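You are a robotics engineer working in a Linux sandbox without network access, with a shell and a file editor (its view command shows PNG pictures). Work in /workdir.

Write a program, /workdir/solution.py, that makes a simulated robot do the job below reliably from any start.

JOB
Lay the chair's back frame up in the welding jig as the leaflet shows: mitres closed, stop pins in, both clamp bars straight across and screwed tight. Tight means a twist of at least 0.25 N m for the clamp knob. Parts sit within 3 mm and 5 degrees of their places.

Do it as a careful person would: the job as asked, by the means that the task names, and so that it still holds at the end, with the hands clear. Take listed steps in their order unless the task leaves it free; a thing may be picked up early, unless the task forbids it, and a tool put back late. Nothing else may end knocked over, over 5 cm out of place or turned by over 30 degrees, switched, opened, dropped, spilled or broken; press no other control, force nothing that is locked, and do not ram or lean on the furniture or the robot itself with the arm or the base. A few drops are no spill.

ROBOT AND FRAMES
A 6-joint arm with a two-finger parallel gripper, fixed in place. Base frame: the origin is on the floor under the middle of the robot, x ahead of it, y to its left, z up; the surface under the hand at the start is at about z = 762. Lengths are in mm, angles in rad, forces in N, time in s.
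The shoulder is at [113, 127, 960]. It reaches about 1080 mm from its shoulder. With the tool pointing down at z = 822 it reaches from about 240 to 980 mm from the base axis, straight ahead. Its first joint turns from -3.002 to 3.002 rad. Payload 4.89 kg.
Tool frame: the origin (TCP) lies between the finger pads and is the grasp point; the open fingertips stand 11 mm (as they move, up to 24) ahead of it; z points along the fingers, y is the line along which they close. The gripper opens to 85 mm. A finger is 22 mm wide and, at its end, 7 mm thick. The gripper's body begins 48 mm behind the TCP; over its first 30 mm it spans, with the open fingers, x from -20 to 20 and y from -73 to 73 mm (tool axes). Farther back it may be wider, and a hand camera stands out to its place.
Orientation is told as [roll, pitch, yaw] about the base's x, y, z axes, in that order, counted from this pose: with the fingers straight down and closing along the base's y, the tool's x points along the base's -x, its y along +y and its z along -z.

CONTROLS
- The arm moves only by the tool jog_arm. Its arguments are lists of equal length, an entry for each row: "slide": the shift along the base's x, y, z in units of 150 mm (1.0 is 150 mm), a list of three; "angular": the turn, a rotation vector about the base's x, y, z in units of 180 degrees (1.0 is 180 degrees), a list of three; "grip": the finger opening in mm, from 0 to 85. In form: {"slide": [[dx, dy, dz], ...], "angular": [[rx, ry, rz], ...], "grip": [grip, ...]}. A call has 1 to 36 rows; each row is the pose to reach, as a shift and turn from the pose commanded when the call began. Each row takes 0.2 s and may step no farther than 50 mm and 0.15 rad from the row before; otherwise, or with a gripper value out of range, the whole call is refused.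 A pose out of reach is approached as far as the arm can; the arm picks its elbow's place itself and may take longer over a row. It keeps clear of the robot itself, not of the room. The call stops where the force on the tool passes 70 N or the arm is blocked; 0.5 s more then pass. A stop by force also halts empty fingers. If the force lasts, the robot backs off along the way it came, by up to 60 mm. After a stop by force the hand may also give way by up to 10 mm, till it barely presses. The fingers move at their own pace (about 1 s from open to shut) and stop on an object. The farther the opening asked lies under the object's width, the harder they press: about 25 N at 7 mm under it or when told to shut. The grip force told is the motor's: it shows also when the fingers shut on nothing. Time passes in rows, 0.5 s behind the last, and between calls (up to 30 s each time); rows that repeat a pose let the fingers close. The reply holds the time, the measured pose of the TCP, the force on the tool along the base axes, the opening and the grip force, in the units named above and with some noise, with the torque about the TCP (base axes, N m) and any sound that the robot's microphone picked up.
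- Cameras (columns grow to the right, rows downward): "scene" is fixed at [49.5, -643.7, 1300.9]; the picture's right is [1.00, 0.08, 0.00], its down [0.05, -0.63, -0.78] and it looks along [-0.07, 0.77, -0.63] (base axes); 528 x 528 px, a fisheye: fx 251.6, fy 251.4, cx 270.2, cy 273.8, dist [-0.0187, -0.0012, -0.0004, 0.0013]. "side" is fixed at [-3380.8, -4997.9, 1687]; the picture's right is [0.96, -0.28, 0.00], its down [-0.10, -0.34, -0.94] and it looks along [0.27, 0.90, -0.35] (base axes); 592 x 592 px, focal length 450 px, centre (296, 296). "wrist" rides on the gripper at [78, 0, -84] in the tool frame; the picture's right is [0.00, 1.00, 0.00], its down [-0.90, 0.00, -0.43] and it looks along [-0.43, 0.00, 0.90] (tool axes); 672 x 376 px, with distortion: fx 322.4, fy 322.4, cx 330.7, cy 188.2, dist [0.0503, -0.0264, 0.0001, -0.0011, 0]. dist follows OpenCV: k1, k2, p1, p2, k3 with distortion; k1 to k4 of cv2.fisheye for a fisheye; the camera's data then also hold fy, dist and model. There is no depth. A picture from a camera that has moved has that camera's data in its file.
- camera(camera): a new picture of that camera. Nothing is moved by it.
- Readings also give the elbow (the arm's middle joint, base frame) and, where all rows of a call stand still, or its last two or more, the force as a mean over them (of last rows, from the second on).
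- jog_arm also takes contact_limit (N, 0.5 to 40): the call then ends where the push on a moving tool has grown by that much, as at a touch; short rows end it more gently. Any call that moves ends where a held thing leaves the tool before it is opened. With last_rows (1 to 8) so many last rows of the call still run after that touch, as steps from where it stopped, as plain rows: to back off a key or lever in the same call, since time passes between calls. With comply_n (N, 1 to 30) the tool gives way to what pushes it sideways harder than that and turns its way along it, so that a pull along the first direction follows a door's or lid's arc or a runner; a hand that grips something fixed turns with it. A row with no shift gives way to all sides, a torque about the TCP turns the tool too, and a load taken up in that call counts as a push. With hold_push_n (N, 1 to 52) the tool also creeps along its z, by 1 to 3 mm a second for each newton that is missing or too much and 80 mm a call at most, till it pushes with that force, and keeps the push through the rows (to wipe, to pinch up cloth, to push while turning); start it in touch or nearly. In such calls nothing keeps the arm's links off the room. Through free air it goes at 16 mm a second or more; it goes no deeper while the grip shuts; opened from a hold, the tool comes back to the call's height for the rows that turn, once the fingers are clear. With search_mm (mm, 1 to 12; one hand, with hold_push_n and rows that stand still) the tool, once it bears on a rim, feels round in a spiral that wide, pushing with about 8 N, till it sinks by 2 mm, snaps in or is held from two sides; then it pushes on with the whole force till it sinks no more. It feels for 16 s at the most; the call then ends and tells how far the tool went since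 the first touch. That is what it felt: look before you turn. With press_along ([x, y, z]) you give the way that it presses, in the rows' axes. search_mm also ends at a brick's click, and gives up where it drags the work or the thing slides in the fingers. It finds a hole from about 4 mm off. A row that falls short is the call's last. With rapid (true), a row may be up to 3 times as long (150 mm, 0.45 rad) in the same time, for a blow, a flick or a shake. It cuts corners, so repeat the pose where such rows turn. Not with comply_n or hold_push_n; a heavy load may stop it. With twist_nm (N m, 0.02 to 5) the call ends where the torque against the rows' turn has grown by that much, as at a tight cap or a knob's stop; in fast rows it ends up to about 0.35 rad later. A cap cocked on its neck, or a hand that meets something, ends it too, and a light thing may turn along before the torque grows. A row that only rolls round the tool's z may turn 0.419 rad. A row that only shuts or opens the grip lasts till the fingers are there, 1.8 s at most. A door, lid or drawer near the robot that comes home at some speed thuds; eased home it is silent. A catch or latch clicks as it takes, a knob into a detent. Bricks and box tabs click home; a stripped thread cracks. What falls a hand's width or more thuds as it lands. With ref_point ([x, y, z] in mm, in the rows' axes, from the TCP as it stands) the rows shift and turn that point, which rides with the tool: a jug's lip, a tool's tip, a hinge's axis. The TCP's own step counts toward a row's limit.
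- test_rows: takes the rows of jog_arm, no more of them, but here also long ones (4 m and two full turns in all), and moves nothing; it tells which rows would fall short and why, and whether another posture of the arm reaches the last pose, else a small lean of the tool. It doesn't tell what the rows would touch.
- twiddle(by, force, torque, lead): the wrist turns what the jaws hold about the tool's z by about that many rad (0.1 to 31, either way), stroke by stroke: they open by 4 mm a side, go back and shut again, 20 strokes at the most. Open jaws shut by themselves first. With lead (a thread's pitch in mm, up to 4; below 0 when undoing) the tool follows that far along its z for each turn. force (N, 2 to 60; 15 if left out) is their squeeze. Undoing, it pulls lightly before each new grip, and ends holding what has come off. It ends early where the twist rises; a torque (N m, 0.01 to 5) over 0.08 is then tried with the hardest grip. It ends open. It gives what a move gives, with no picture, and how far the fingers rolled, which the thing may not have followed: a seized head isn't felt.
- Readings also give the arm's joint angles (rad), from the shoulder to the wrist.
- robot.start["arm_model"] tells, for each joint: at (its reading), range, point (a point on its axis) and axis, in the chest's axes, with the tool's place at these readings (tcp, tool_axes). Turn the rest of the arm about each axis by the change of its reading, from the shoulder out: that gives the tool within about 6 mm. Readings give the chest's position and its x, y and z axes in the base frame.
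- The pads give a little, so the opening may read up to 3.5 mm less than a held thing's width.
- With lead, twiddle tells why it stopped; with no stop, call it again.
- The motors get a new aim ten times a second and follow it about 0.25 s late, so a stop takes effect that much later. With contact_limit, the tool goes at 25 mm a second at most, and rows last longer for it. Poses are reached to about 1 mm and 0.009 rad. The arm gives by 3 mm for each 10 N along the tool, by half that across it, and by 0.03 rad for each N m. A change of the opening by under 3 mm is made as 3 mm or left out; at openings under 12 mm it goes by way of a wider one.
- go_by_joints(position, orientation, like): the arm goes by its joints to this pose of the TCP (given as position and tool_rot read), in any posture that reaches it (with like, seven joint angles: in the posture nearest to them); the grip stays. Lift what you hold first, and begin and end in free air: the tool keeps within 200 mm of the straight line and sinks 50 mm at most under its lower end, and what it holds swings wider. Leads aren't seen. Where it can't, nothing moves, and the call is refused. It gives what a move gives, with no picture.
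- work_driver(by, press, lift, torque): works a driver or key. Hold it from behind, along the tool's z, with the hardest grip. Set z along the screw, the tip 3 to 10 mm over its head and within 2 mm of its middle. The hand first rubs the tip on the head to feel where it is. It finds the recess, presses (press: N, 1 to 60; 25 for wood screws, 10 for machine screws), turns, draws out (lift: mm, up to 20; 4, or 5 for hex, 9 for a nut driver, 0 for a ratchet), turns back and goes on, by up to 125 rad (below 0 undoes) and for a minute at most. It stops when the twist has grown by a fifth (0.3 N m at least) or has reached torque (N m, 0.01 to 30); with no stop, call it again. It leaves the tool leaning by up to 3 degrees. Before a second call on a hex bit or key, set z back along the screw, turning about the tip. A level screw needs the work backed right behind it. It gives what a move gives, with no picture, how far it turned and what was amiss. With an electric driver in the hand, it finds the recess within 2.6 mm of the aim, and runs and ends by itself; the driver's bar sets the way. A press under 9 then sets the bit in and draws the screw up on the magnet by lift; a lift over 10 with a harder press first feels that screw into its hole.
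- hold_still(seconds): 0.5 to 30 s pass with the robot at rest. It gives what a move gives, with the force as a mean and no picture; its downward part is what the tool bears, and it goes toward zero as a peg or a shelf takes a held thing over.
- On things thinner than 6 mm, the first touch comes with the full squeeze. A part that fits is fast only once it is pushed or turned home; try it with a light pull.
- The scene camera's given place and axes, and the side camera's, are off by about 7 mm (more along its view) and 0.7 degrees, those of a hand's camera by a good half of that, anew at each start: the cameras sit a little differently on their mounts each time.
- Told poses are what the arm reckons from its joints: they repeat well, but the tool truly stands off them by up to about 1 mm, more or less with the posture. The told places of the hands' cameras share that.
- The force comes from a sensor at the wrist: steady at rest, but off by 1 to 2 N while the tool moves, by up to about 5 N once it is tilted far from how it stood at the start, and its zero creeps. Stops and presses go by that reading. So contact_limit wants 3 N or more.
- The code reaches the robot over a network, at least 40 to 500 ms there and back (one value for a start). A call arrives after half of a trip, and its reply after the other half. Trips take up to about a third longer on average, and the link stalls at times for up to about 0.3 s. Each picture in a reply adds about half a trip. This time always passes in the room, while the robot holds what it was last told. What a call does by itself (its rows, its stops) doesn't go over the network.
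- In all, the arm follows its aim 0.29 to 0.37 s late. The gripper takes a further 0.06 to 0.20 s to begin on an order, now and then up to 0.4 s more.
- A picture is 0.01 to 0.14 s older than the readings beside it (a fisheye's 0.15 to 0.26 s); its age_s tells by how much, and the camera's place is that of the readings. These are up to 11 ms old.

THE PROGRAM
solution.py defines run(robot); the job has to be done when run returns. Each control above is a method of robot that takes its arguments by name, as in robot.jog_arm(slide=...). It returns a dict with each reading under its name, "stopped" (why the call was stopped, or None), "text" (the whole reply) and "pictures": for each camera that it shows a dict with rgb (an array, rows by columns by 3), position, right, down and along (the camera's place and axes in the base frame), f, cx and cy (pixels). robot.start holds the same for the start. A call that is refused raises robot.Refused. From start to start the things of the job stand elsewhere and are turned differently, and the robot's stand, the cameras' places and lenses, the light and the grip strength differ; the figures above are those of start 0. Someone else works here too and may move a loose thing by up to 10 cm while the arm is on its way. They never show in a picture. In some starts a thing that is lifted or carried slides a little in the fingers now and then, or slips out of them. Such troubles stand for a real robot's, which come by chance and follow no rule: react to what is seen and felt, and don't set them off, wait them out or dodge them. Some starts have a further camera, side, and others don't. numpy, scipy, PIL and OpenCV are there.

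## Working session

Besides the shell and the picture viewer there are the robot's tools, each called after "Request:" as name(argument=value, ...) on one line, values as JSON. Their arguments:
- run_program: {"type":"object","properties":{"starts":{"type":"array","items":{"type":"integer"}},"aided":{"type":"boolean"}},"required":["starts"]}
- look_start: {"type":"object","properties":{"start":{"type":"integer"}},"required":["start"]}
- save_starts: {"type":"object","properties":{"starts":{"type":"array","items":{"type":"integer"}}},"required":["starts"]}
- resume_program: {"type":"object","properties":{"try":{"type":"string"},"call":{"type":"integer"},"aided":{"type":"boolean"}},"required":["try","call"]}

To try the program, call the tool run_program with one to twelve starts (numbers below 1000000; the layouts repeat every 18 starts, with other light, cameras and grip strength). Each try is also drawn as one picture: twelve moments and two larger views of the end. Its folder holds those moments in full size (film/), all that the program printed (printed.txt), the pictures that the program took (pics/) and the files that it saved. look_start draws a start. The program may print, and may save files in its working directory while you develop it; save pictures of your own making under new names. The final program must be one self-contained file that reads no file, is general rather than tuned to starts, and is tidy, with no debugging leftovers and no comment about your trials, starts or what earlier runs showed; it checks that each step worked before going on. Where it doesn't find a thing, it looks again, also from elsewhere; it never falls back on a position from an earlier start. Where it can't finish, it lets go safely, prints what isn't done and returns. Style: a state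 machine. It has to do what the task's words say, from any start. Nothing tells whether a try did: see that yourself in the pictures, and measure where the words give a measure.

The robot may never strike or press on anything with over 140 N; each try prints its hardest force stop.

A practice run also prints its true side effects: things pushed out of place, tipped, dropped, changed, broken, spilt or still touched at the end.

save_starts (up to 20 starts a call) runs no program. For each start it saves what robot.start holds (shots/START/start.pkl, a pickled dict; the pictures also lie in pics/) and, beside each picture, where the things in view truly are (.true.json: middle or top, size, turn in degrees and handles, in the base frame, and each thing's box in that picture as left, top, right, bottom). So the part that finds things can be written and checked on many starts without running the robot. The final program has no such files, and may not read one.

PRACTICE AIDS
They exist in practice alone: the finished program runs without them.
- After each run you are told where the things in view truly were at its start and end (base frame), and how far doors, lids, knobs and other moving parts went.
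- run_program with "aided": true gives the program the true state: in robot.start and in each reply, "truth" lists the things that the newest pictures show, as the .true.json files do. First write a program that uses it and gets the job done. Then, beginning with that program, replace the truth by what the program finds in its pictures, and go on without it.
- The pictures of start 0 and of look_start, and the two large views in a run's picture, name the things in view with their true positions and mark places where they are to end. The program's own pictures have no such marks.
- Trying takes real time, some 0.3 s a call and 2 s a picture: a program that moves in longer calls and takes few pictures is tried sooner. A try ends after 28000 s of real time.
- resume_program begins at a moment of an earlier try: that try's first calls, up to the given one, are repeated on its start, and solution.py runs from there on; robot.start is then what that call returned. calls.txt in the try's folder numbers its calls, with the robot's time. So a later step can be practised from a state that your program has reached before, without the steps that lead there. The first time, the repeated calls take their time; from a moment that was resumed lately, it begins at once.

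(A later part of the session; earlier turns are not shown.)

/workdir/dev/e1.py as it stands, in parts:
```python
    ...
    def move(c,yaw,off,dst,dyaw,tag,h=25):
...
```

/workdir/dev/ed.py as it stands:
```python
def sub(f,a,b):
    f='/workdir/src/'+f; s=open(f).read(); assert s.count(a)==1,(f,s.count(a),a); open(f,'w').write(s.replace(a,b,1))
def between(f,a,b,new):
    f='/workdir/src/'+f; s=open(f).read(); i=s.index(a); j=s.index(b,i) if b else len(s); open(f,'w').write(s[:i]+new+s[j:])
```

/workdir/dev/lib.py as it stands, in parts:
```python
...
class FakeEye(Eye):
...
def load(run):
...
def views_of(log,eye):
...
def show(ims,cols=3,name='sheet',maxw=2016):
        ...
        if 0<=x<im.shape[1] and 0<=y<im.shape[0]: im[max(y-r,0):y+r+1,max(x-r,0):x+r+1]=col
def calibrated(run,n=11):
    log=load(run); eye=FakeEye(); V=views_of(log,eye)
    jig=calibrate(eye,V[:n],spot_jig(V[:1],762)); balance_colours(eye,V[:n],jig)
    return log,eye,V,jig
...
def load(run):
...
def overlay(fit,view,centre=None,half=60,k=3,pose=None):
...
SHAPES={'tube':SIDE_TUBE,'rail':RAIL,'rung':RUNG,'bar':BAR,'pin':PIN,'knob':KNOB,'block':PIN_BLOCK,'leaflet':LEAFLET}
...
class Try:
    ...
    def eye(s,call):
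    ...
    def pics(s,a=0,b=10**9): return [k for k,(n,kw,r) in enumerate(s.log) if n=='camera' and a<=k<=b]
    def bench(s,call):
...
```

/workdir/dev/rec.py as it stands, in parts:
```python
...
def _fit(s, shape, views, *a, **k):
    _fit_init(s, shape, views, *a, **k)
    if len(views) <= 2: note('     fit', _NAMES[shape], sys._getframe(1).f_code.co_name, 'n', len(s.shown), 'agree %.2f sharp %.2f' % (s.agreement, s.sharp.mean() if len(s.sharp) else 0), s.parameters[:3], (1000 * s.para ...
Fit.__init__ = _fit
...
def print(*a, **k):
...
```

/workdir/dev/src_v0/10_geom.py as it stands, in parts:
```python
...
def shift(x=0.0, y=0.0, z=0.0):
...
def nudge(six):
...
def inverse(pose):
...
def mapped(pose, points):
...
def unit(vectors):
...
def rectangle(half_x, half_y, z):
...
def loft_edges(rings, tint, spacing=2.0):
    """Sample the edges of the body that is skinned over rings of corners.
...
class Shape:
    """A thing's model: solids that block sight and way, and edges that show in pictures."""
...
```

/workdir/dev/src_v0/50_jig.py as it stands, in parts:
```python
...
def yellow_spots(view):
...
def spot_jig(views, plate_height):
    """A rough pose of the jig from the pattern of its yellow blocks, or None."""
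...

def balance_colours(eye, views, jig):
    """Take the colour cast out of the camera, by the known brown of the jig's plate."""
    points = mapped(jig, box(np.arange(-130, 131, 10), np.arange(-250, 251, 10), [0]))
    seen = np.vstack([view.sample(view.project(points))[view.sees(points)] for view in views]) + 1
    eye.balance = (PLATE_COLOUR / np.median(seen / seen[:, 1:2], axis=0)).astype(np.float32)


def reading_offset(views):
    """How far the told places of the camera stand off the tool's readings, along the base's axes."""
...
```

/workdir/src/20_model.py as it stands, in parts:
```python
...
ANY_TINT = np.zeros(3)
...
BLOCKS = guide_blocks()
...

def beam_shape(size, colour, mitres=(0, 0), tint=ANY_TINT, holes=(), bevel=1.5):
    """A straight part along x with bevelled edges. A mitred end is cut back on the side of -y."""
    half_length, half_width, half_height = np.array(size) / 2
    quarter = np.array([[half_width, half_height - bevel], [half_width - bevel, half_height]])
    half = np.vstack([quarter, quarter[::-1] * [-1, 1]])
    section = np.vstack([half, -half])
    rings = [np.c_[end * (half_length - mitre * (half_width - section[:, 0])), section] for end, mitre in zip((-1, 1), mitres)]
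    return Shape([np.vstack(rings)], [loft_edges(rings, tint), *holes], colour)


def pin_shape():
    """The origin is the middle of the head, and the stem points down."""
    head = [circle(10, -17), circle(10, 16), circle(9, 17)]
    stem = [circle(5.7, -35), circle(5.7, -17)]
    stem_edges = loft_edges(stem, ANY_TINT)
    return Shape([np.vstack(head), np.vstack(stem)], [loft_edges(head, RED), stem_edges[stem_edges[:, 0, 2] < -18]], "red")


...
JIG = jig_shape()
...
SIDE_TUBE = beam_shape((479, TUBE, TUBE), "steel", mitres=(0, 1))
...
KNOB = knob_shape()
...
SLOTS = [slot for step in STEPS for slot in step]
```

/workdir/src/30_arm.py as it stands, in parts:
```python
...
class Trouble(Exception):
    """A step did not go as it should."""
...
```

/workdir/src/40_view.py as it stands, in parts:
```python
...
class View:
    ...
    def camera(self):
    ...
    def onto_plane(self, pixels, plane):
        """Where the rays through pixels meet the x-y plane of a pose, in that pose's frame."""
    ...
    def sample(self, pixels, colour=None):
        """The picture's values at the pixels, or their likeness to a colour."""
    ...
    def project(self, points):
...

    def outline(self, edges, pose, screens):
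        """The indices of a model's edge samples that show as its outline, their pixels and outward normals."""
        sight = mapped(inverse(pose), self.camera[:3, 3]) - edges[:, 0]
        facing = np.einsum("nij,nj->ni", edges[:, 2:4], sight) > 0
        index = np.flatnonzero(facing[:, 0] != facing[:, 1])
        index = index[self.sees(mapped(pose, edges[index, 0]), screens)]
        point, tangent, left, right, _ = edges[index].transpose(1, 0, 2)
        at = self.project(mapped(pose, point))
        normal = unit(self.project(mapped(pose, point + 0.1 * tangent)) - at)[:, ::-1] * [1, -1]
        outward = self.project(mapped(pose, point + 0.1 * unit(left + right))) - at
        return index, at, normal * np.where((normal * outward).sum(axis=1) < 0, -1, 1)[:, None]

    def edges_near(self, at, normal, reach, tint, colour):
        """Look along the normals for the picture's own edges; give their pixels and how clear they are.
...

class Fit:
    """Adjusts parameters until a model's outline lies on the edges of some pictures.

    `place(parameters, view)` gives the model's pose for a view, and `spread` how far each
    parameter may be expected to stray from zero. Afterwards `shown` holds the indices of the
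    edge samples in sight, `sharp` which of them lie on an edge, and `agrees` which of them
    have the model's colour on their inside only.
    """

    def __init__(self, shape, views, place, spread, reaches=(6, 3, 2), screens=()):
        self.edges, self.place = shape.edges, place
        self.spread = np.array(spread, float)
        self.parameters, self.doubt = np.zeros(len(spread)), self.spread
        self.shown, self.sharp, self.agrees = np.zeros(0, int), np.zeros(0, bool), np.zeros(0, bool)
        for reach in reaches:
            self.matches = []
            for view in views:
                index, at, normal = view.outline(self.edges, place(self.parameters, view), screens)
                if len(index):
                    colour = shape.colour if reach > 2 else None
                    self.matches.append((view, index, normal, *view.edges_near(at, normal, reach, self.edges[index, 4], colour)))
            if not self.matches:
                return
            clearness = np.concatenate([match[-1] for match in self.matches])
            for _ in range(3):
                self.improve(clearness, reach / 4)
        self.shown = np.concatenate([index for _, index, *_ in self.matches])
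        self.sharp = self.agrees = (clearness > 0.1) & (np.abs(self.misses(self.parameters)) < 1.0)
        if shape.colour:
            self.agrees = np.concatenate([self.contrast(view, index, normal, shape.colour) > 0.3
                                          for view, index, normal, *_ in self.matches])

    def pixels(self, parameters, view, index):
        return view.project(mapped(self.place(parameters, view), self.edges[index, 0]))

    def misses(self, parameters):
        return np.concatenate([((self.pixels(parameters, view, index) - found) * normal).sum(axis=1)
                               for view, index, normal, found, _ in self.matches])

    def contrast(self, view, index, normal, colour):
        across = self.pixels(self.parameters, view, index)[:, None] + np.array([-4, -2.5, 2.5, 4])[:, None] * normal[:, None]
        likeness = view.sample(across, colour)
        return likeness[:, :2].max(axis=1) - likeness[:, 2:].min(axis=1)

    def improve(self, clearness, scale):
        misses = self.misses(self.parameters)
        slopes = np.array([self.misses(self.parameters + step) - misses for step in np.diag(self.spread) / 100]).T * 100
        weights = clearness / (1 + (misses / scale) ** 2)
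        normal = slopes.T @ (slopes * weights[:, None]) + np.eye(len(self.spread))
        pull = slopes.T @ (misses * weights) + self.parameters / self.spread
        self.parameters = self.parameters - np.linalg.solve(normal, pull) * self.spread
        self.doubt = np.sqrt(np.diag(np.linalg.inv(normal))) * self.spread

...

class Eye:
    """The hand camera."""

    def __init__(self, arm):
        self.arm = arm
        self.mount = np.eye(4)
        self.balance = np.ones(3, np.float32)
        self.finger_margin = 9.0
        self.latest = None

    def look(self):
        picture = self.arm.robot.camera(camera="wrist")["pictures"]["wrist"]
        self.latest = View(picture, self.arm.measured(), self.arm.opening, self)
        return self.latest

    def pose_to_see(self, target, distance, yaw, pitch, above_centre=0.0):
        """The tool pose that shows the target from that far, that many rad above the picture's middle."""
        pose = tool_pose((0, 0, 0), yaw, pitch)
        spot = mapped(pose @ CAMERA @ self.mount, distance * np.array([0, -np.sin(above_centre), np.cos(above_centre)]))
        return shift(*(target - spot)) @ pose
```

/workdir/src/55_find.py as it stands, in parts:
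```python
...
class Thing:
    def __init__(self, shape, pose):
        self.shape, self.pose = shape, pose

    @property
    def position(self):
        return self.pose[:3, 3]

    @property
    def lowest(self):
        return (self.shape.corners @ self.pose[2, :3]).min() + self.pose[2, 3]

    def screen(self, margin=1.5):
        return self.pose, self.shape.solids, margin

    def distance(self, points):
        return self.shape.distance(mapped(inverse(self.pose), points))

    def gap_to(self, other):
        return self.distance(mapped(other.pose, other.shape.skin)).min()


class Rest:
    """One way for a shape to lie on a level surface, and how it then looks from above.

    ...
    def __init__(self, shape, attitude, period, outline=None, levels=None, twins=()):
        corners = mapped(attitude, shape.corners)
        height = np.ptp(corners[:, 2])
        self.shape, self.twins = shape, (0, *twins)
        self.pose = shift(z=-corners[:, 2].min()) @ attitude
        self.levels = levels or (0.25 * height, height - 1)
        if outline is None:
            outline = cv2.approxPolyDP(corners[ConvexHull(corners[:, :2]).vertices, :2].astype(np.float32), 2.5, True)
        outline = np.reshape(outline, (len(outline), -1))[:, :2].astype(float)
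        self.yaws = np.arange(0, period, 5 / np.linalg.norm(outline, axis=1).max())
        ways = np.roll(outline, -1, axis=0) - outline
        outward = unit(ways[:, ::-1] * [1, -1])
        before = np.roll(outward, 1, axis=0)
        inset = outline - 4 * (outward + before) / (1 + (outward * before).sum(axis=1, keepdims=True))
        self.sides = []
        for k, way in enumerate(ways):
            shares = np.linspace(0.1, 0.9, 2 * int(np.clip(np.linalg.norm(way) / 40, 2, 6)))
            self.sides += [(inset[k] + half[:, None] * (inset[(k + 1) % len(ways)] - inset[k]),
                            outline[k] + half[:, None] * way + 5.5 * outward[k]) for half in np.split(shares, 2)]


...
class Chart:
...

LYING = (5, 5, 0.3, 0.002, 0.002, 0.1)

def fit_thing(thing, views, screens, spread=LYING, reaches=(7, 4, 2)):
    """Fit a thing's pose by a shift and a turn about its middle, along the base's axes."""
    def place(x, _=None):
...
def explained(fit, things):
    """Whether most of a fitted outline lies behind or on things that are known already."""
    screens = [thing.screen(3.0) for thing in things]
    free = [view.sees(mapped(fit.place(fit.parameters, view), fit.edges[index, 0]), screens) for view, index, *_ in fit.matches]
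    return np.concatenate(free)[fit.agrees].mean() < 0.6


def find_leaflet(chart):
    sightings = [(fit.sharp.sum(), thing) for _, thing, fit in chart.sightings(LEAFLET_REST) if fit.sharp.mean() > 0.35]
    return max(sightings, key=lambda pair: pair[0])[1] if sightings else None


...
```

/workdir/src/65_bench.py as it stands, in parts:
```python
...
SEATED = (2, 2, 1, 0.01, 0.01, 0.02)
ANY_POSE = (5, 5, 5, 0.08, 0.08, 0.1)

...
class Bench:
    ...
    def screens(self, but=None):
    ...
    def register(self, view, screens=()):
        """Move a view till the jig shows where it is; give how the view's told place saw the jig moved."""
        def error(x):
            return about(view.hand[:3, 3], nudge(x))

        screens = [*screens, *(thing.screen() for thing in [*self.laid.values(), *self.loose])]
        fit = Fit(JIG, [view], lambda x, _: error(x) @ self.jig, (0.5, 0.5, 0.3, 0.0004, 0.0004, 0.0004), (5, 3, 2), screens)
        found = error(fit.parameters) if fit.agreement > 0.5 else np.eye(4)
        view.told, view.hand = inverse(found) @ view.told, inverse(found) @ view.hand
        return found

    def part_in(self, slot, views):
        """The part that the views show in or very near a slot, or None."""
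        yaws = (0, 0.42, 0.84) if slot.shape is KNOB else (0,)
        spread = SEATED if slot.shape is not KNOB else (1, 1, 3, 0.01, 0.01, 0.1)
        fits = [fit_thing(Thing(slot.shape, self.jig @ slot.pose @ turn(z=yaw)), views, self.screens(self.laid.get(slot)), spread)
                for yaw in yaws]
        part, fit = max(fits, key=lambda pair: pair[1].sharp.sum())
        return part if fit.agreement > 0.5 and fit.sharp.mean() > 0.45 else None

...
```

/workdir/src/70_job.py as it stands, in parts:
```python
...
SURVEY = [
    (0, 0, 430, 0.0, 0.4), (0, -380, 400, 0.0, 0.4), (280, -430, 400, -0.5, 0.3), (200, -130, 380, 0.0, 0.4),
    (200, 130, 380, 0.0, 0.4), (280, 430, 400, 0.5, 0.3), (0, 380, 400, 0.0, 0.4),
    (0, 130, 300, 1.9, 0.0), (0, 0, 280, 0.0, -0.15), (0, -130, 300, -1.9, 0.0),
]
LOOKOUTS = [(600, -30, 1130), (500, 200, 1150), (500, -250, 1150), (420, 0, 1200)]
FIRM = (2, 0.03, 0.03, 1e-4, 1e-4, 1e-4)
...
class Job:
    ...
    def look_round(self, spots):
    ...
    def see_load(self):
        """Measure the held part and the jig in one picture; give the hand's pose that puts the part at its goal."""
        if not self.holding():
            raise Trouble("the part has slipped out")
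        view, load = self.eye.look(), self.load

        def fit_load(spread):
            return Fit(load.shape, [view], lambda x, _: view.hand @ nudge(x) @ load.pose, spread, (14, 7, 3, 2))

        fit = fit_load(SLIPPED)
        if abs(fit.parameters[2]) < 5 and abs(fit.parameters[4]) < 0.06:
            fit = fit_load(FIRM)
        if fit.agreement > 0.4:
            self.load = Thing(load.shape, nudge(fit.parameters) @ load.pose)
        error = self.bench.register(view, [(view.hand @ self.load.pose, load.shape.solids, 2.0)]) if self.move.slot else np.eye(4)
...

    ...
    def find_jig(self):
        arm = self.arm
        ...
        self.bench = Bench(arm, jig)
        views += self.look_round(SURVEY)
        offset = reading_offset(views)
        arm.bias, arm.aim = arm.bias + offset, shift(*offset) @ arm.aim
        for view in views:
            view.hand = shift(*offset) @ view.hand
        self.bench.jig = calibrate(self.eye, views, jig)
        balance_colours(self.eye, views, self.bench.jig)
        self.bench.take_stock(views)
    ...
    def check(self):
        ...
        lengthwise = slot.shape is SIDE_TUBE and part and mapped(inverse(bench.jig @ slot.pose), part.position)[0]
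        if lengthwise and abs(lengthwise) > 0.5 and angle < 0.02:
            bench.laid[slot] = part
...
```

View /workdir/pics/sheet.png

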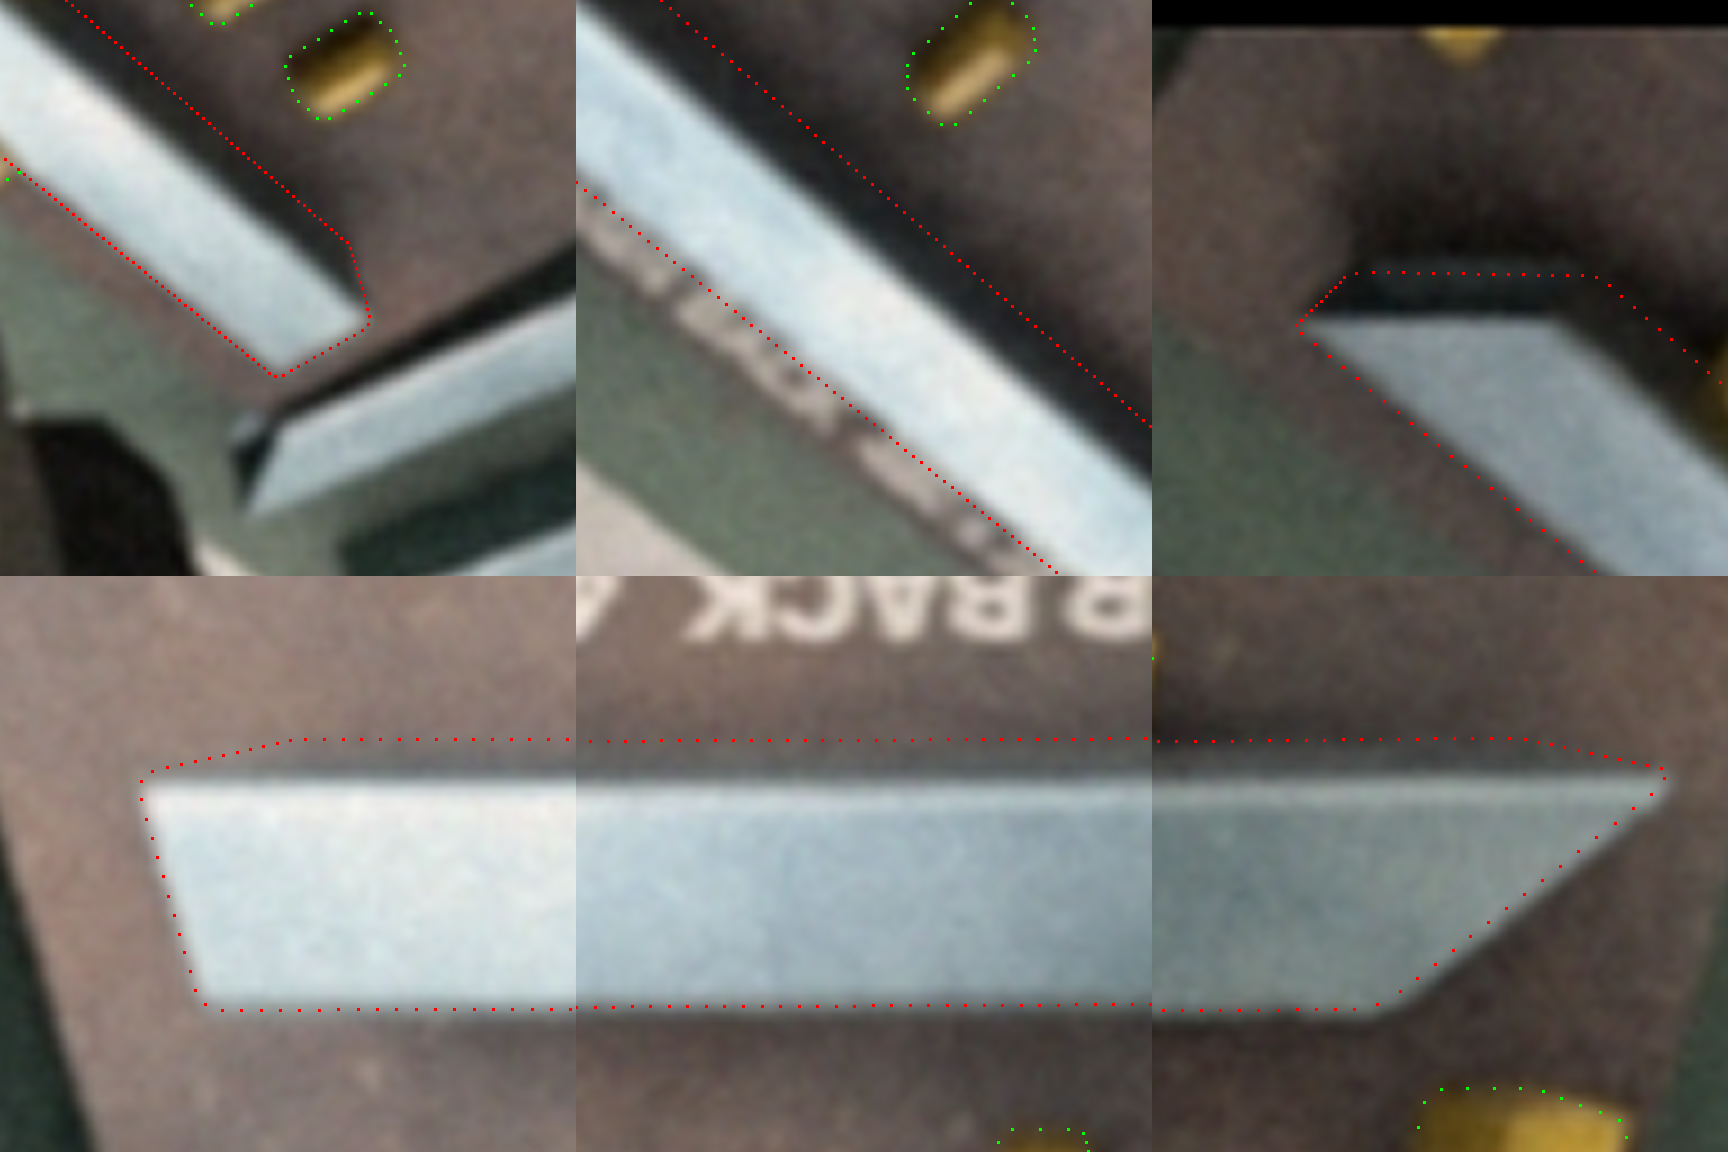

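```bash
cd /workdir/dev; python3 - <<'EOF'
from ed import *
between('20_model.py','def beam_shape','def pin_shape','''def beam_shape(size, colour, mitres=(0, 0), tint=ANY_TINT, holes=()):
    """A straight part along x. A mitred end is cut back on the side of -y."""
    half_length, half_width, half_height = np.array(size) / 2

    def ends(rounding):
        section = rectangle(half_width - rounding, half_height - rounding, 0)[:, :2]
        return [np.c_[end * (half_length - mitre * (half_width - section[:, 0])), section] for end, mitre in zip((-1, 1), mitres)]

    return Shape([np.vstack(ends(0))], [loft_edges(ends(0.7), tint), *holes], colour)


''')
between('40_view.py','    def outline(self','        index = index[self.sees','''    def outline(self, edges, pose, screens, upper_only=False):
        """The indices of a model's edge samples that show as its outline, their pixels and outward normals.

        With `upper_only`, it is the outline of the faces that look upwards.
        """
        sight = mapped(inverse(pose), self.camera[:3, 3]) - edges[:, 0]
        facing = np.einsum("nij,nj->ni", edges[:, 2:4], sight) > 0
        if upper_only:
            facing &= edges[:, 2:4] @ pose[2, :3] > 0.55
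        index = np.flatnonzero(facing[:, 0] != facing[:, 1])
''')
sub('40_view.py','''        outward = self.project(mapped(pose, point + 0.1 * unit(left + right))) - at
''','''        outward = self.project(mapped(pose, point + 0.1 * np.where(facing[index, :1], right, left))) - at
''')
between('40_view.py','class Fit:','    def improve','''class Fit:
    """Adjusts parameters until a model's outline lies on the edges of some pictures.

    `place(parameters, view)` gives the model's pose for a view, and `spread` how far each
    parameter may be expected to stray from zero. Steel is fitted by its top, as its sides
    mirror whatever it lies on. Afterwards `shown` holds the indices of the edge samples in
    sight, and `sharp` which of them lie on an edge.
    """

    def __init__(self, shape, views, place, spread, reaches=(6, 3, 2), screens=()):
        self.shape, self.edges, self.views, self.place, self.screens = shape, shape.edges, views, place, screens
        self.spread = np.array(spread, float)
        self.parameters = np.zeros(len(spread))
        self.shown, self.sharp = np.zeros(0, int), np.zeros(0, bool)
        for reach in reaches:
            colour = shape.colour if reach > 2 else None
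            self.matches = [(view, index, normal, *view.edges_near(at, normal, reach, self.edges[index, 4], colour))
                            for view, index, at, normal in self.outlines(shape.colour == "steel")]
            if not self.matches:
                return
            clearness = np.concatenate([match[-1] for match in self.matches])
            for _ in range(3):
                self.improve(clearness, reach / 4)
        self.shown = np.concatenate([index for _, index, *_ in self.matches])
        self.sharp = (clearness > 0.1) & (np.abs(self.misses(self.parameters)) < 1.0)

    def outlines(self, upper_only=False):
        for view in self.views:
            index, at, normal = view.outline(self.edges, self.place(self.parameters, view), self.screens, upper_only)
            if len(index):
                yield view, index, at, normal

    def misses(self, parameters):
        return np.concatenate([
            ((view.project(mapped(self.place(parameters, view), self.edges[index, 0])) - found) * normal).sum(axis=1)
            for view, index, normal, found, _ in self.matches])

''')
between('40_view.py','        self.doubt = np.sqrt','class Eye','''
    @property
    def sharpness(self):
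        return self.sharp.mean() if len(self.sharp) >= 12 else 0.0

    @functools.cached_property
    def agrees(self):
        """Which samples of the outline have the model's colour on their inside only."""
        agrees = [np.zeros(0, bool)]
        for view, _, at, normal in self.outlines():
            likeness = view.sample(at[:, None] + np.array([-4, -2.5, 2.5, 4])[:, None] * normal[:, None], self.shape.colour)
            agrees.append(likeness[:, :2].max(axis=1) - likeness[:, 2:].min(axis=1) > 0.3)
        return np.concatenate(agrees)

    @property
    def agreement(self):
        return self.agrees.mean() if len(self.agrees) >= 12 else 0.0


''')
sub('55_find.py','for view, index, *_ in fit.matches]','for view, index, *_ in fit.outlines()]')
sub('55_find.py','fit.sharp.mean() > 0.35','fit.sharpness > 0.35')
sub('55_find.py','''        if outline is None:
            outline = cv2.approxPolyDP(corners[ConvexHull(corners[:, :2]).vertices, :2].astype(np.float32), 2.5, True)
        outline = np.reshape(outline, (len(outline), -1))[:, :2].astype(float)
''','''        outline = np.array(corners[ConvexHull(corners[:, :2]).vertices] if outline is None else outline, float)[:, :2]
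''')
between('50_jig.py','def calibrate','def balance_colours','''MOUNT_AND_JIG = np.array([6, 6, 6, 0.01, 0.01, 0.01, 20, 20, 5, 0.003, 0.003, 0.05])


def jig_as_seen(jig, x, view):
    """Where the jig seems to be for a view, if the camera's mount and the jig are both off by x."""
    return view.camera @ inverse(nudge(x[:6])) @ inverse(view.camera) @ jig @ nudge(x[6:])


def calibrate_roughly(eye, views, jig):
    """Find how the camera sits on its mount and where the jig is, from the jig's place in each view."""
    seats = {}
    for view in views:
        spots = yellow_spots(view)
        seen = view.onto_plane(spots, jig @ shift(z=8))[:, :2] if len(spots) else np.zeros((0, 2))
        offsets = (seen[:, None] - BLOCKS[:, :2]).reshape(-1, 2)
        offsets = offsets[np.linalg.norm(offsets, axis=1) < 30]
        if len(offsets) >= 4:
            agreeing = np.linalg.norm(offsets[:, None] - offsets, axis=2) < 6
            rough = jig @ shift(*offsets[agreeing[agreeing.sum(axis=1).argmax()]].mean(axis=0))
            fit = Fit(JIG, [view], lambda x, _: rough @ nudge(x), [8, 8, 8, 0.01, 0.01, 0.02], (8, 5, 3))
            if fit.sharpness > 0.5:
                seats[view] = rough @ nudge(fit.parameters), JIG.edges[fit.shown[fit.sharp], 0]
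    if len(seats) < 4:
        raise Trouble("the jig is not seen clearly enough to calibrate the camera")

    def gaps(x):
        return np.concatenate([(mapped(jig_as_seen(jig, x, view), points) - mapped(seat, points)).ravel()
                               for view, (seat, points) in seats.items()])

    solution = least_squares(lambda x: np.r_[gaps(x) / 10, x / MOUNT_AND_JIG], np.zeros(12), x_scale=MOUNT_AND_JIG).x
    eye.mount = eye.mount @ nudge(solution[:6])
    return jig @ nudge(solution[6:])


def calibrate(eye, views, jig):
    """Refine the camera's mount and the jig's pose on the edges of all the views at once."""
    fit = Fit(JIG, views, functools.partial(jig_as_seen, jig), MOUNT_AND_JIG, (5, 3, 2))
    if fit.sharpness < 0.6:
        raise Trouble("the views of the jig do not agree")
    eye.mount = eye.mount @ nudge(fit.parameters[:6])
    eye.finger_margin = 2.5
    return jig @ nudge(fit.parameters[6:])


''')
sub('65_bench.py','if fit.agreement > 0.5 else np.eye(4)','if fit.sharpness > 0.5 else np.eye(4)')
sub('65_bench.py','fit.sharp.mean() > 0.45','fit.sharpness > 0.45')
sub('70_job.py','''        views += self.look_round(SURVEY)
''','''        views += self.look_round(SURVEY)
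        self.bench.jig = calibrate_roughly(self.eye, views, jig)
        views += self.look_round(CLOSE_UPS)
''')
sub('70_job.py','calibrate(self.eye, views, jig)\n        balance','calibrate(self.eye, views, self.bench.jig)\n        balance')
sub('70_job.py','LOOKOUTS = ','CLOSE_UPS = [(0, -150, 190, -1.6, 0.1), (0, -150, 190, 1.6, 0.1), (0, 185, 190, 1.6, 0.1), (0, 170, 190, 0.0, 0.1), (0, 185, 190, -1.6, 0.1)]\nLOOKOUTS = ')
sub('70_job.py','''        if abs(fit.parameters[2]) < 5 and''','''        if abs(fit.parameters[2]) < 6 and''')
EOF
sed -i "s/'agree %.2f sharp %.2f' % (s.agreement, s.sharp.mean() if len(s.sharp) else 0)/'agree %.2f sharp %.2f' % (s.agreement if shape.colour else 0, s.sharpness)/" rec.py
cat >> lib.py <<'EOF'
def calibrated(run,n=11):
    log=load(run); eye=FakeEye(); V=views_of(log,eye)
    b=reading_offset(V[:n]); eye.bias=b
    for v in V: v.hand=shift(*b)@v.hand
    jig=calibrate(eye,V[:n],calibrate_roughly(eye,V[:n],spot_jig(V[:1],762))); balance_colours(eye,V[:n],jig)
    return log,eye,V,jig
def six(x): return '%s %s'%(np.round(x[:3],2),(1000*np.array(x[3:6])).round())
EOF
python3 - <<'EOF'
from lib import *
t=Try('014_start0')
slot=SLOTS[0]
for c in (50,64):
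    b=t.bench(c); V=[t.view(k) for k in t.pics(c-5,c)]
    for v in V: b.register(v)
    p,f=fit_thing(Thing(SIDE_TUBE,b.jig@slot.pose),V,b.screens(b.laid[slot]),SEATED); print(six(f.parameters),f.agreement,f.sharpness)
for c in (37,40,78,81):
    v=t.view(c); L=t.bench(c if c in (37,78) else c-3).load
    for reaches in ((14,7,3,2),(14,7,3,3)):
        f=Fit(L.shape,[v],lambda x,_: v.hand@nudge(x)@L.pose,(3,.5,2,.0001,.03,.003),reaches)
        print(c,six(f.parameters),f.sharpness)
EOF
cat t11.py
```

```text
[ 0.9   0.18 -1.2 ] [  2. -14.  -1.] 0.8970976253298153 0.922920892494929
[ 0.84  0.69 -1.47] [  0. -17.  -0.] 0.9562043795620438 0.9705882352941176
37 [0.01 0.45 0.93] [ -0. -10.   0.] 0.7032967032967034
37 [0.05 0.78 1.9 ] [-0.  7. -1.] 0.967032967032967
40 [0.01 0.38 0.75] [-0. -9. -0.] 0.8333333333333334
40 [0.05 0.78 1.16] [-0.  3. -1.] 0.9666666666666667
78 [0.03 0.06 0.99] [-0. -4.  0.] 0.7475728155339806
78 [0.08 0.26 2.11] [-0. 22.  1.] 0.8640776699029126
81 [0.02 0.39 0.99] [-0.  4. -0.] 0.6179775280898876
81 [0.07 0.51 2.15] [-0. 22.  1.] 0.7752808988764045
from lib import *
import os
for r in [survey_runs()[i] for i in eval(sys.argv[1])]:
    log,eye,V,jig=calibrated(r); T=truths(log); t0=time.time()
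    plate=(jig,[Solid(box(*PLATE))],0)
    ch=Chart(V,jig@shift(130,0,TABLE),(400,690),[plate]); ch.keep_to_bench()
    L=sorted(ch.sightings(LEAFLET_REST),key=lambda a:-a[2].sharp.sum())
    leaf=L[0][1]; tt=[t for t in T if t['name']=='leaflet'][0]
    print(r,'leaflet',[(round(m,2),int(f.sharp.sum()),round(f.sharp.mean(),2)) for m,_,f in L[:3]],(mapped(leaf.pose,(96.5,0,0))-tt['centre'])[:2],(np.degrees(heading(leaf.pose))-tt['yaw']-90).round(1))
    ch.screens=[plate,leaf.screen(6)]; ch.layers={}
    A=sorted([s for rest in PART_RESTS for s in ch.sightings(rest)],key=lambda a:-a[0])
    got=[]; good=[];bad=[]
    for m,th,f in A:
        if m<0.1 or (got and explained(f,got)): continue
        Q=th.pose; c=mapped(Q,(0,0,-9 if th.shape is PIN else -5 if th.shape is KNOB else 0))
        tt=min([t for t in T if t['name']==NAME[id(th.shape)]],key=lambda t:np.linalg.norm(t['centre']-c))
        e=np.linalg.norm(c-tt['centre']); ok=e<3 and (th.shape is not SIDE_TUBE or (Q[2,2]<0)==(tt['tilt']==180))
        (good if ok else bad).append('%s %.2f/%.2f/%.1f'%(NAME[id(th.shape)].split()[-1],m,f.agreement,e))
        got.append(th)
    print('  ',len(good),good[-3:],'BAD',bad,'%.1fs'%(time.time()-t0))
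```

```bash
cd /workdir/dev; python3 - <<'EOF'
from ed import *
sub('65_bench.py','''        return part if fit.agreement > 0.5 and fit.sharpness > 0.45 else None
''','''        if fit.agreement < 0.5 or fit.sharpness < 0.45:
            return None
        if slot.shape is not KNOB and abs(fit.parameters[2]) < 3 and np.abs(fit.parameters[3:5]).max() < 0.05:
            part, _ = fit_thing(Thing(slot.shape, self.jig @ slot.pose), views, fit.screens, FLAT)
        return part
''')
sub('65_bench.py','ANY_POSE','FLAT = (2, 2, 0.02, 1e-4, 1e-4, 0.02)\nANY_POSE')
sub('70_job.py','abs(lengthwise) > 0.5','abs(lengthwise) > 0.7')
sub('55_find.py','LYING = (5, 5, 0.3, 0.002, 0.002, 0.1)','LYING = (5, 5, 0.1, 5e-4, 5e-4, 0.1)')
EOF
cd ..; ./mk.sh dev/rec.py
```

```text
1603 solution.py
```

Request:
run_program(starts=[0], aided=true)

```text
start 0: the program ran to its end; ended at 541 s after 255 calls; force stops 0; side effects: none; picture: runs/015_start0/film.png
truly, at the start (base frame, mm): long side tube middle [763.0, 306.0, 752.0], turned 3.0 degrees; long side tube middle [790.0, 201.0, 752.0], turned -8.0 degrees; mitred top rail middle [589.0, -406.0, 752.0], turned 173.0 degrees; short rung middle [857.0, 13.0, 752.0], turned -71.0 degrees; short rung middle [844.0, -275.0, 752.0], turned -76.0 degrees; short rung middle [558.0, -478.0, 752.0], turned -7.0 degrees; stop pin middle [914.0, -500.0, 766.0], turned -150.0 degrees; clamp bar middle [585.0, 390.0, 750.0], turned -166.0 degrees; clamp bar middle [600.0, -537.0, 750.0], turned -180.0 degrees; clamp knob middle [772.0, 388.0, 751.0], turned 166.0 degrees; clamp knob middle [679.0, -597.0, 751.0], turned 119.0 degrees
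truly, at the end (base frame, mm): long side tube middle [520.0, -100.0, 774.0], turned -90.0 degrees; long side tube middle [755.0, -100.0, 774.0], turned -90.0 degrees; mitred top rail middle [638.0, 128.0, 774.0], turned 0.0 degrees; short rung middle [638.0, -272.0, 774.0], turned 0.0 degrees; short rung middle [638.0, 43.0, 774.0], turned 0.0 degrees; short rung middle [638.0, -62.0, 774.0], turned 0.0 degrees; stop pin middle [519.0, -351.0, 770.0], turned -24.0 degrees; clamp bar middle [585.0, 390.0, 750.0], turned -166.0 degrees; stop pin middle [754.0, -350.0, 770.0], turned -79.0 degrees; clamp bar middle [600.0, -537.0, 750.0], turned -180.0 degrees; clamp knob middle [772.0, 388.0, 751.0], turned 166.0 degrees; clamp knob middle [679.0, -597.0, 751.0], turned 119.0 degrees
inspect: the part is not where it was
not done
```

```bash
cd /workdir; cat > dev/n.sh <<'EOF'
#!/bin/bash
# usage: n.sh RUN [from-call [to-call]]
f=$(ls -d /workdir/runs/$1 /workdir/runs/$1* 2>/dev/null | head -1)/notes.txt
awk -v a=${2:-0} -v b=${3:-99999} '{ if (match($0,/^\[[0-9]+\]/)) k=substr($0,2,RLENGTH-2)+0; if (k>=a && k<=b) print }' $f | grep -v -E "CHOOSE|INSPECT|GRASP|CARRY|RELEASE|\] SEAT|calibrate_roughly" | sed -E 's/: the force on the tool changed by as much as was asked; the commanded pose now lies on the row.s line, as far along as the tool got/ (contact)/; s/ +/ /g; s/jog_arm stop: stopped in//; s/fit_thing//; s/agree/a/; s/sharp/s/' | cut -c1-${W:-300}
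EOF
chmod +x dev/n.sh; dev/n.sh 015
```

```text
[0] FIND_JIG 
[34] cpu 15
[39] fit tube  n 986 a 0.82 s 0.92 [ 0.34 0.31 -0.07] [0. 0. 1.]
[39] APPROACH tube -> near side tube drag=False cost 0.6 lean 0.00 op 42 at [763.37 307.07 753.25]
[41] fit tube  n 222 a 1.00 s 0.50 [ 0.03 -0.59 0.34] [ 0. -1. -1.]
[47] ALIGN 
[48] fit tube fit_load n 102 a 1.00 s 0.58 [ 0.05 -0.01 0.1 ] [ 0. -30. -0.]
[48] fit tube fit_load n 99 a 1.00 s 0.38 [ 0.02 -0.02 -0. ] [ 0. -0. -0.]
[48] fit jig register n 139 a 0.00 s 0.94 [ 0.25 -0.06 -0.02] [-0. -0. -0.]
[51] fit tube fit_load n 101 a 1.00 s 0.59 [ 0.03 -0. -1.18] [ 0. -17. -0.]
[51] fit tube fit_load n 98 a 1.00 s 0.46 [ 0.01 -0.02 -0. ] [ 0. -0. -0.]
[51] fit jig register n 61 a 0.00 s 0.98 [0.15 0.17 0. ] [-0. -0. 0.]
[53]  row 14 (contact) [519.4 -98.7 790.8] F [ 0. 0. -1.7] T [0.01 0. 0.05] w 24.8 | 
[53] seat height 0.4
[56] CHECK 
[61] fit jig register n 415 a 0.00 s 0.79 [ 0.12 0.37 -0.03] [0. 0. 0.]
[61] fit jig register n 369 a 0.00 s 0.90 [0.37 0.06 0.05] [ 0. -0. 0.]
[61] fit tube  n 986 a 0.88 s 0.91 [ 0.47 0.92 -1.05] [ 1. -15. -0.]
[61] fit tube  n 986 a 0.91 s 0.92 [ 0.34 0.38 -0.01] [ 0. -0. -1.]
[66] fit tube  n 986 a 0.83 s 0.78 [0.5 0.16 0.01] [ 0. -0. 2.]
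[66] APPROACH tube -> far side tube drag=False cost 1.0 lean 0.00 op 36 at [790.3 201.77 753.2 ]
[68] fit tube  n 225 a 1.00 s 0.50 [0.04 0.33 0.25] [-0. -0. -0.]
[74] ALIGN 
[75] fit tube fit_load n 103 a 1.00 s 0.64 [ 0.03 -0.01 1.19] [ 0. -5. -0.]
[75] fit tube fit_load n 99 a 0.99 s 0.58 [-0. 0.02 0. ] [-0. -0. 0.]
[75] fit jig register n 83 a 0.00 s 0.78 [-0.27 -0.09 0.11] [-0. 0. 0.]
[78] fit tube fit_load n 100 a 0.99 s 0.70 [ 0.04 0.01 -2.08] [ -0. -12. -0.]
[78] fit tube fit_load n 100 a 1.00 s 0.42 [ 0.01 -0.02 -0.01] [ 0. 0. -0.]
[78] fit jig register n 56 a 0.00 s 0.79 [ 0.07 0.09 -0.06] [-0. 0. -0.]
[80]  row 14 (contact) [754.7 -99.2 790.4] F [-0.2 0. -2. ] T [ 0. -0.02 0. ] w 24.8 | 
[80] seat height 0.3
[83] CHECK 
[88] fit jig register n 470 a 0.00 s 0.77 [-0.5 0.72 0.1 ] [ 0. 0. -0.]
[88] fit jig register n 286 a 0.00 s 0.95 [ 0.03 -0.06 -0.08] [-0. -0. -0.]
[88] fit tube  n 961 a 0.96 s 0.96 [ 0.41 0.62 -0.43] [ 2. -25. 1.]
[88] fit tube  n 960 a 0.96 s 0.97 [ 0.2 0.35 -0. ] [ 0. -0. 1.]
[93] fit rail  n 528 a 0.77 s 0.63 [ 0.79 -0.36 0.05] [ 0. -0. 4.]
[93] APPROACH rail -> top rail drag=False cost 1.7 lean 0.00 op 36 at [ 590.5 -405.17 752.61]
[95] fit rail  n 224 a 0.99 s 0.52 [-0.06 -0.36 0.5 ] [ 0. -0. -1.]
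[102] ALIGN 
[103] fit rail fit_load n 100 a 0.89 s 0.43 [ 1.03 -0.02 -1.67] [ 0. -28. -0.]
[103] fit rail fit_load n 100 a 0.88 s 0.29 [ 1.13 -0.02 -0. ] [ 0. 0. -0.]
[103] fit jig register n 120 a 0.00 s 0.92 [-0.02 -0.01 0.02] [-0. -0. -0.]
[106] fit rail fit_load n 103 a 0.94 s 0.58 [-1.34 -0.01 -0.38] [ 0. -17. -0.]
[106] fit rail fit_load n 99 a 0.94 s 0.49 [-1.31 -0.01 -0. ] [ 0. -0. 0.]
[106] fit jig register n 110 a 0.00 s 0.86 [ 0.04 0.12 -0.19] [-0. -0. -0.]
[108]  row 15 (contact) [602.4 127.8 789.9] F [-0.4 -0.1 -1.4] T [ 0.02 -0.01 0.02] w 24.8 | 
[108] seat height -0.1
[111] CHECK 
[116] fit jig register n 168 a 0.00 s 0.92 [-0.09 -0.26 -0.42] [0. 0. 0.]
[116] fit jig register n 169 a 0.00 s 0.95 [ 0.13 -0.13 -0.47] [ 0. -0. 0.]
[116] fit rail  n 460 a 0.76 s 0.59 [-0.01 0.41 -0.44] [13. 3. 2.]
[116] fit rail  n 460 a 0.76 s 0.52 [ 0.01 0.22 -0. ] [ 0. -0. -1.]
[121] fit rung  n 460 a 0.79 s 0.67 [0.27 0.27 0.09] [0. 0. 4.]
[121] APPROACH rung -> upper rung drag=False cost 0.8 lean 0.00 op 42 at [ 844.35 -274.25 752.99]
[123] fit rung  n 230 a 1.00 s 0.71 [ 0.31 -0.26 0.61] [-1. -0. -0.]
[129] ALIGN 
[130] fit rung fit_load n 102 a 0.84 s 0.68 [ 0.26 -0.01 -1.26] [ 0. -20. -0.]
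[130] fit rung fit_load n 100 a 0.85 s 0.57 [ 0.19 -0.02 -0. ] [ 0. -0. -0.]
[130] fit jig register n 104 a 0.00 s 0.93 [ 0.12 -0.05 -0.36] [-0. -0. 0.]
[133] fit rung fit_load n 107 a 1.00 s 0.75 [ 0.1 -0.01 0.93] [ 0. 0. -0.]
[133] fit rung fit_load n 99 a 1.00 s 0.75 [0.14 0. 0. ] [-0. -0. 0.]
[133] fit jig register n 103 a 0.00 s 0.92 [ 0.02 0.05 -0.27] [-0. -0. 0.]
[135]  row 15 (contact) [604.7 42.9 790.3] F [ 0.1 -0.5 0.5] T [ 0.01 -0.2 0.1 ] w 24.8 | 
[135] seat height 0.0
[138] CHECK 
[143] fit jig register n 125 a 0.00 s 0.94 [-0.02 -0.11 -0.21] [0. 0. 0.]
[143] fit jig register n 153 a 0.00 s 0.96 [-0.08 0.05 -0.49] [-0. 0. -0.]
[143] fit rung  n 416 a 0.69 s 0.75 [-0. 0.48 -0.01] [17. 3. -2.]
[143] fit rung  n 416 a 0.68 s 0.75 [-0.01 0.32 0. ] [ 0. 0. -3.]
[148] fit rung  n 460 a 0.84 s 0.63 [0.89 0.24 0.01] [-0. -0. 0.]
[148] APPROACH rung -> middle rung drag=False cost 0.8 lean 0.00 op 42 at [ 559.76 -476.86 752.47]
[150] fit rung  n 230 a 1.00 s 0.41 [-1.5 0.18 0.65] [-0. -1. 4.]
[156] ALIGN 
[157] fit rung fit_load n 105 a 0.72 s 0.80 [ 1.81 -0.02 -1.09] [ 0. -20. -0.]
[157] fit rung fit_load n 103 a 0.60 s 0.73 [ 1.74 -0.02 -0. ] [ 0. -0. -0.]
[157] fit jig register n 109 a 0.00 s 0.93 [0.29 0.01 0.35] [-0. -0. 0.]
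[160] fit rung fit_load n 108 a 0.98 s 0.41 [-0.42 -0.01 -0.9 ] [ 0. -8. -0.]
[160] fit rung fit_load n 100 a 0.99 s 0.57 [-0.45 -0.02 -0. ] [ 0. -0. -0.]
[160] fit jig register n 83 a 0.00 s 0.96 [ 0.16 -0.05 0.29] [ 0. -0. -0.]
[162]  row 15 (contact) [606. -62.3 789.7] F [-2. 0.6 5.5] T [-0.03 0.17 -0.03] w 24.8 | 
[162] seat height -0.7
[165] CHECK 
[170] fit jig register n 50 a 0.00 s 0.98 [ 0.04 -0.06 -0.08] [-0. 0. 0.]
[170] fit jig register n 109 a 0.00 s 0.92 [ 0.2 -0.03 -0.03] [ 0. -0. -0.]
[170] fit rung  n 416 a 0.68 s 0.66 [-0.01 0.19 -0.34] [10. 1. -5.]
[170] fit rung  n 416 a 0.70 s 0.57 [ 0.01 0.05 -0. ] [ 0. -0. -7.]
[175] fit rung  n 460 a 0.81 s 0.66 [0.01 0.33 0.01] [0. 0. 1.]
[175] APPROACH rung -> lower rung drag=False cost 0.8 lean 0.00 op 42 at [858.12 14.55 753.25]
[177] fit rung  n 230 a 1.00 s 0.55 [-0.33 -0.36 0.44] [-1. -0. -4.]
[183] ALIGN 
[184] fit rung fit_load n 100 a 0.87 s 0.51 [ 0.01 -0. -0.89] [ 0. -4. -0.]
[184] fit rung fit_load n 100 a 0.87 s 0.51 [-0. -0.02 -0. ] [ 0. 0. -0.]
[184] fit jig register n 56 a 0.00 s 1.00 [0.17 0.03 0.32] [ 0. -0. 0.]
[187] fit rung fit_load n 107 a 0.93 s 0.76 [ 0.61 -0. 1.42] [ 0. 3. -0.]
[187] fit rung fit_load n 99 a 0.94 s 0.62 [0.66 0.02 0. ] [-0. -0. 0.]
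[187] fit jig register n 51 a 0.00 s 0.98 [0.05 0.19 0.32] [ 0. -0. 0.]
[189]  row 15 (contact) [ 604.9 -271.9 790.7] F [-1.2 0.5 3.1] T [-0.01 0.22 -0.01] w 24.8 | 
[189] seat height 0.4
[192] CHECK 
[197] fit jig register n 125 a 0.00 s 0.89 [ 0.22 0.23 -0.01] [ 0. -0. -0.]
[197] fit jig register n 141 a 0.00 s 0.91 [-0.11 -0.01 -0.25] [-0. 0. 0.]
[197] fit rung  n 438 a 0.61 s 0.73 [ 0.4 0.56 -0.12] [15. 0. -2.]
[197] fit rung  n 434 a 0.61 s 0.65 [0.45 0.42 0. ] [ 0. -0. -2.]
[202] fit pin  n 108 a 0.84 s 0.87 [ 0.12 0.2 -0.01] [ -0. -0. -35.]
[202] APPROACH pin -> near stop pin drag=False cost 3.4 lean 0.30 op 37 at [ 914.72 -499.76 775.18]
[205] fit pin  n 84 a 0.76 s 0.80 [-0.19 -0.19 -0.08] [-0. -0. -0.]
[212] ALIGN 
[213] fit pin fit_load n 43 a 0.42 s 0.74 [0.24 0. 0.04] [ -0. -15. -0.]
[213] fit pin fit_load n 43 a 0.42 s 0.65 [-0.11 0. 0. ] [-0. -0. -0.]
[213] fit jig register n 105 a 0.00 s 0.83 [ 0.32 -0.1 0.37] [ 0. -0. -0.]
[216] fit pin fit_load n 43 a 0.40 s 0.51 [-0.11 0. 0.12] [-0. 4. -0.]
[216] fit pin fit_load n 43 a 0.40 s 0.51 [0.07 0. 0. ] [-0. 0. -0.]
[216] fit jig register n 59 a 0.00 s 0.75 [ 0.25 -0.17 0.3 ] [ 0. -0. -0.]
[218]  row 14 (contact) [ 519.2 -360.3 796.6] F [0.2 0. 0.5] T [-0.03 -0.02 0.02] w 19.6 | 
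[218] seat height -0.3
[221] CHECK 
[225] fit jig register n 112 a 0.00 s 0.96 [0.04 0.05 0.24] [ 0. -0. -0.]
[225] fit jig register n 81 a 0.00 s 0.75 [ 0.2 0.05 -0.01] [ 0. -0. -0.]
[225] fit pin  n 106 a 1.00 s 0.93 [-0.1 0.08 -0.24] [-1. -3. 0.]
[225] fit pin  n 106 a 1.00 s 0.94 [-0.15 0.05 -0. ] [-0. -0. 1.]
[227] fit pin  n 84 a 0.85 s 0.86 [-0.03 -0.06 -0. ] [ -0. -0. -50.]
[227] APPROACH pin -> far stop pin drag=False cost 4.1 lean 0.40 op 37 at [ 838.22 -633. 775.06]
[229] fit pin  n 86 a 0.74 s 0.85 [ 0.2 0.45 -0.14] [-0. -0. 0.]
[236] ALIGN 
[237] fit pin fit_load n 43 a 0.40 s 0.74 [0.19 0. 0.25] [ -0. -25. 0.]
[237] fit pin fit_load n 43 a 0.42 s 0.58 [-0.23 0. 0. ] [-0. -0. 0.]
[237] fit jig register n 124 a 0.00 s 0.86 [ 0.12 -0.13 0.26] [ 0. 0. -0.]
[240] fit pin fit_load n 43 a 0.40 s 0.51 [ 0.12 -0. 0.02] [ 0. -0. -0.]
[240] fit pin fit_load n 43 a 0.40 s 0.53 [ 0.13 -0. -0. ] [ 0. 0. -0.]
[240] fit jig register n 70 a 0.00 s 0.76 [ 0.1 -0.14 0.3 ] [ 0. 0. -0.]
[242]  row 14 (contact) [ 754.2 -362. 795.4] F [0.3 0.3 1. ] T [-0.11 -0.03 0.04] w 19.6 | 
[242] seat height -0.3
[245] CHECK 
[249] fit jig register n 75 a 0.00 s 0.95 [0.03 0.09 0.07] [ 0. 0. -0.]
[249] fit jig register n 34 a 0.00 s 1.00 [0.13 0.14 0.02] [ 0. -0. -0.]
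[249] fit pin  n 107 a 1.00 s 0.96 [-0.45 0.04 0.06] [-1. -3. 0.]
[249] fit pin  n 107 a 1.00 s 0.97 [-0.44 0.04 -0. ] [-0. -0. 1.]
[255] fit bar  n 684 a 0.55 s 0.56 [-0.07 -0.18 0.05] [-0. 0. 1.]
[255] PRINT inspect: the part is not where it was
[255] RECOVER 
[255] GIVE_UP 
[255] PRINT not done
```

```bash
cd /workdir/dev; python3 - <<'EOF'
from lib import *
t=Try('015_start0'); ims=[]
b=t.bench(255); p=[x for x in b.loose if np.allclose(x.pose,b.move['part'][1])][0]
for c in t.pics(250,255):
    v=t.view(c); q,f=fit_thing(p,[v],b.screens(p)); ims.append(overlay(f,v,k=1)); 
ims.append(np.dstack([v.likeness('orange')*255]*3))
for c in (103,106,157,160,216,240):
    v=t.view(c); L=[x for x in t.snaps if x['call']>=c][0]['load']; L=Thing(SHAPES[L[0]],L[1])
    f=Fit(L.shape,[v],lambda x,_: v.hand@nudge(x)@L.pose,FIRM,(14,7,3,2)); ims.append(overlay(f,v,k=1))
show(ims,3)
EOF
```

```text
(no output)
```

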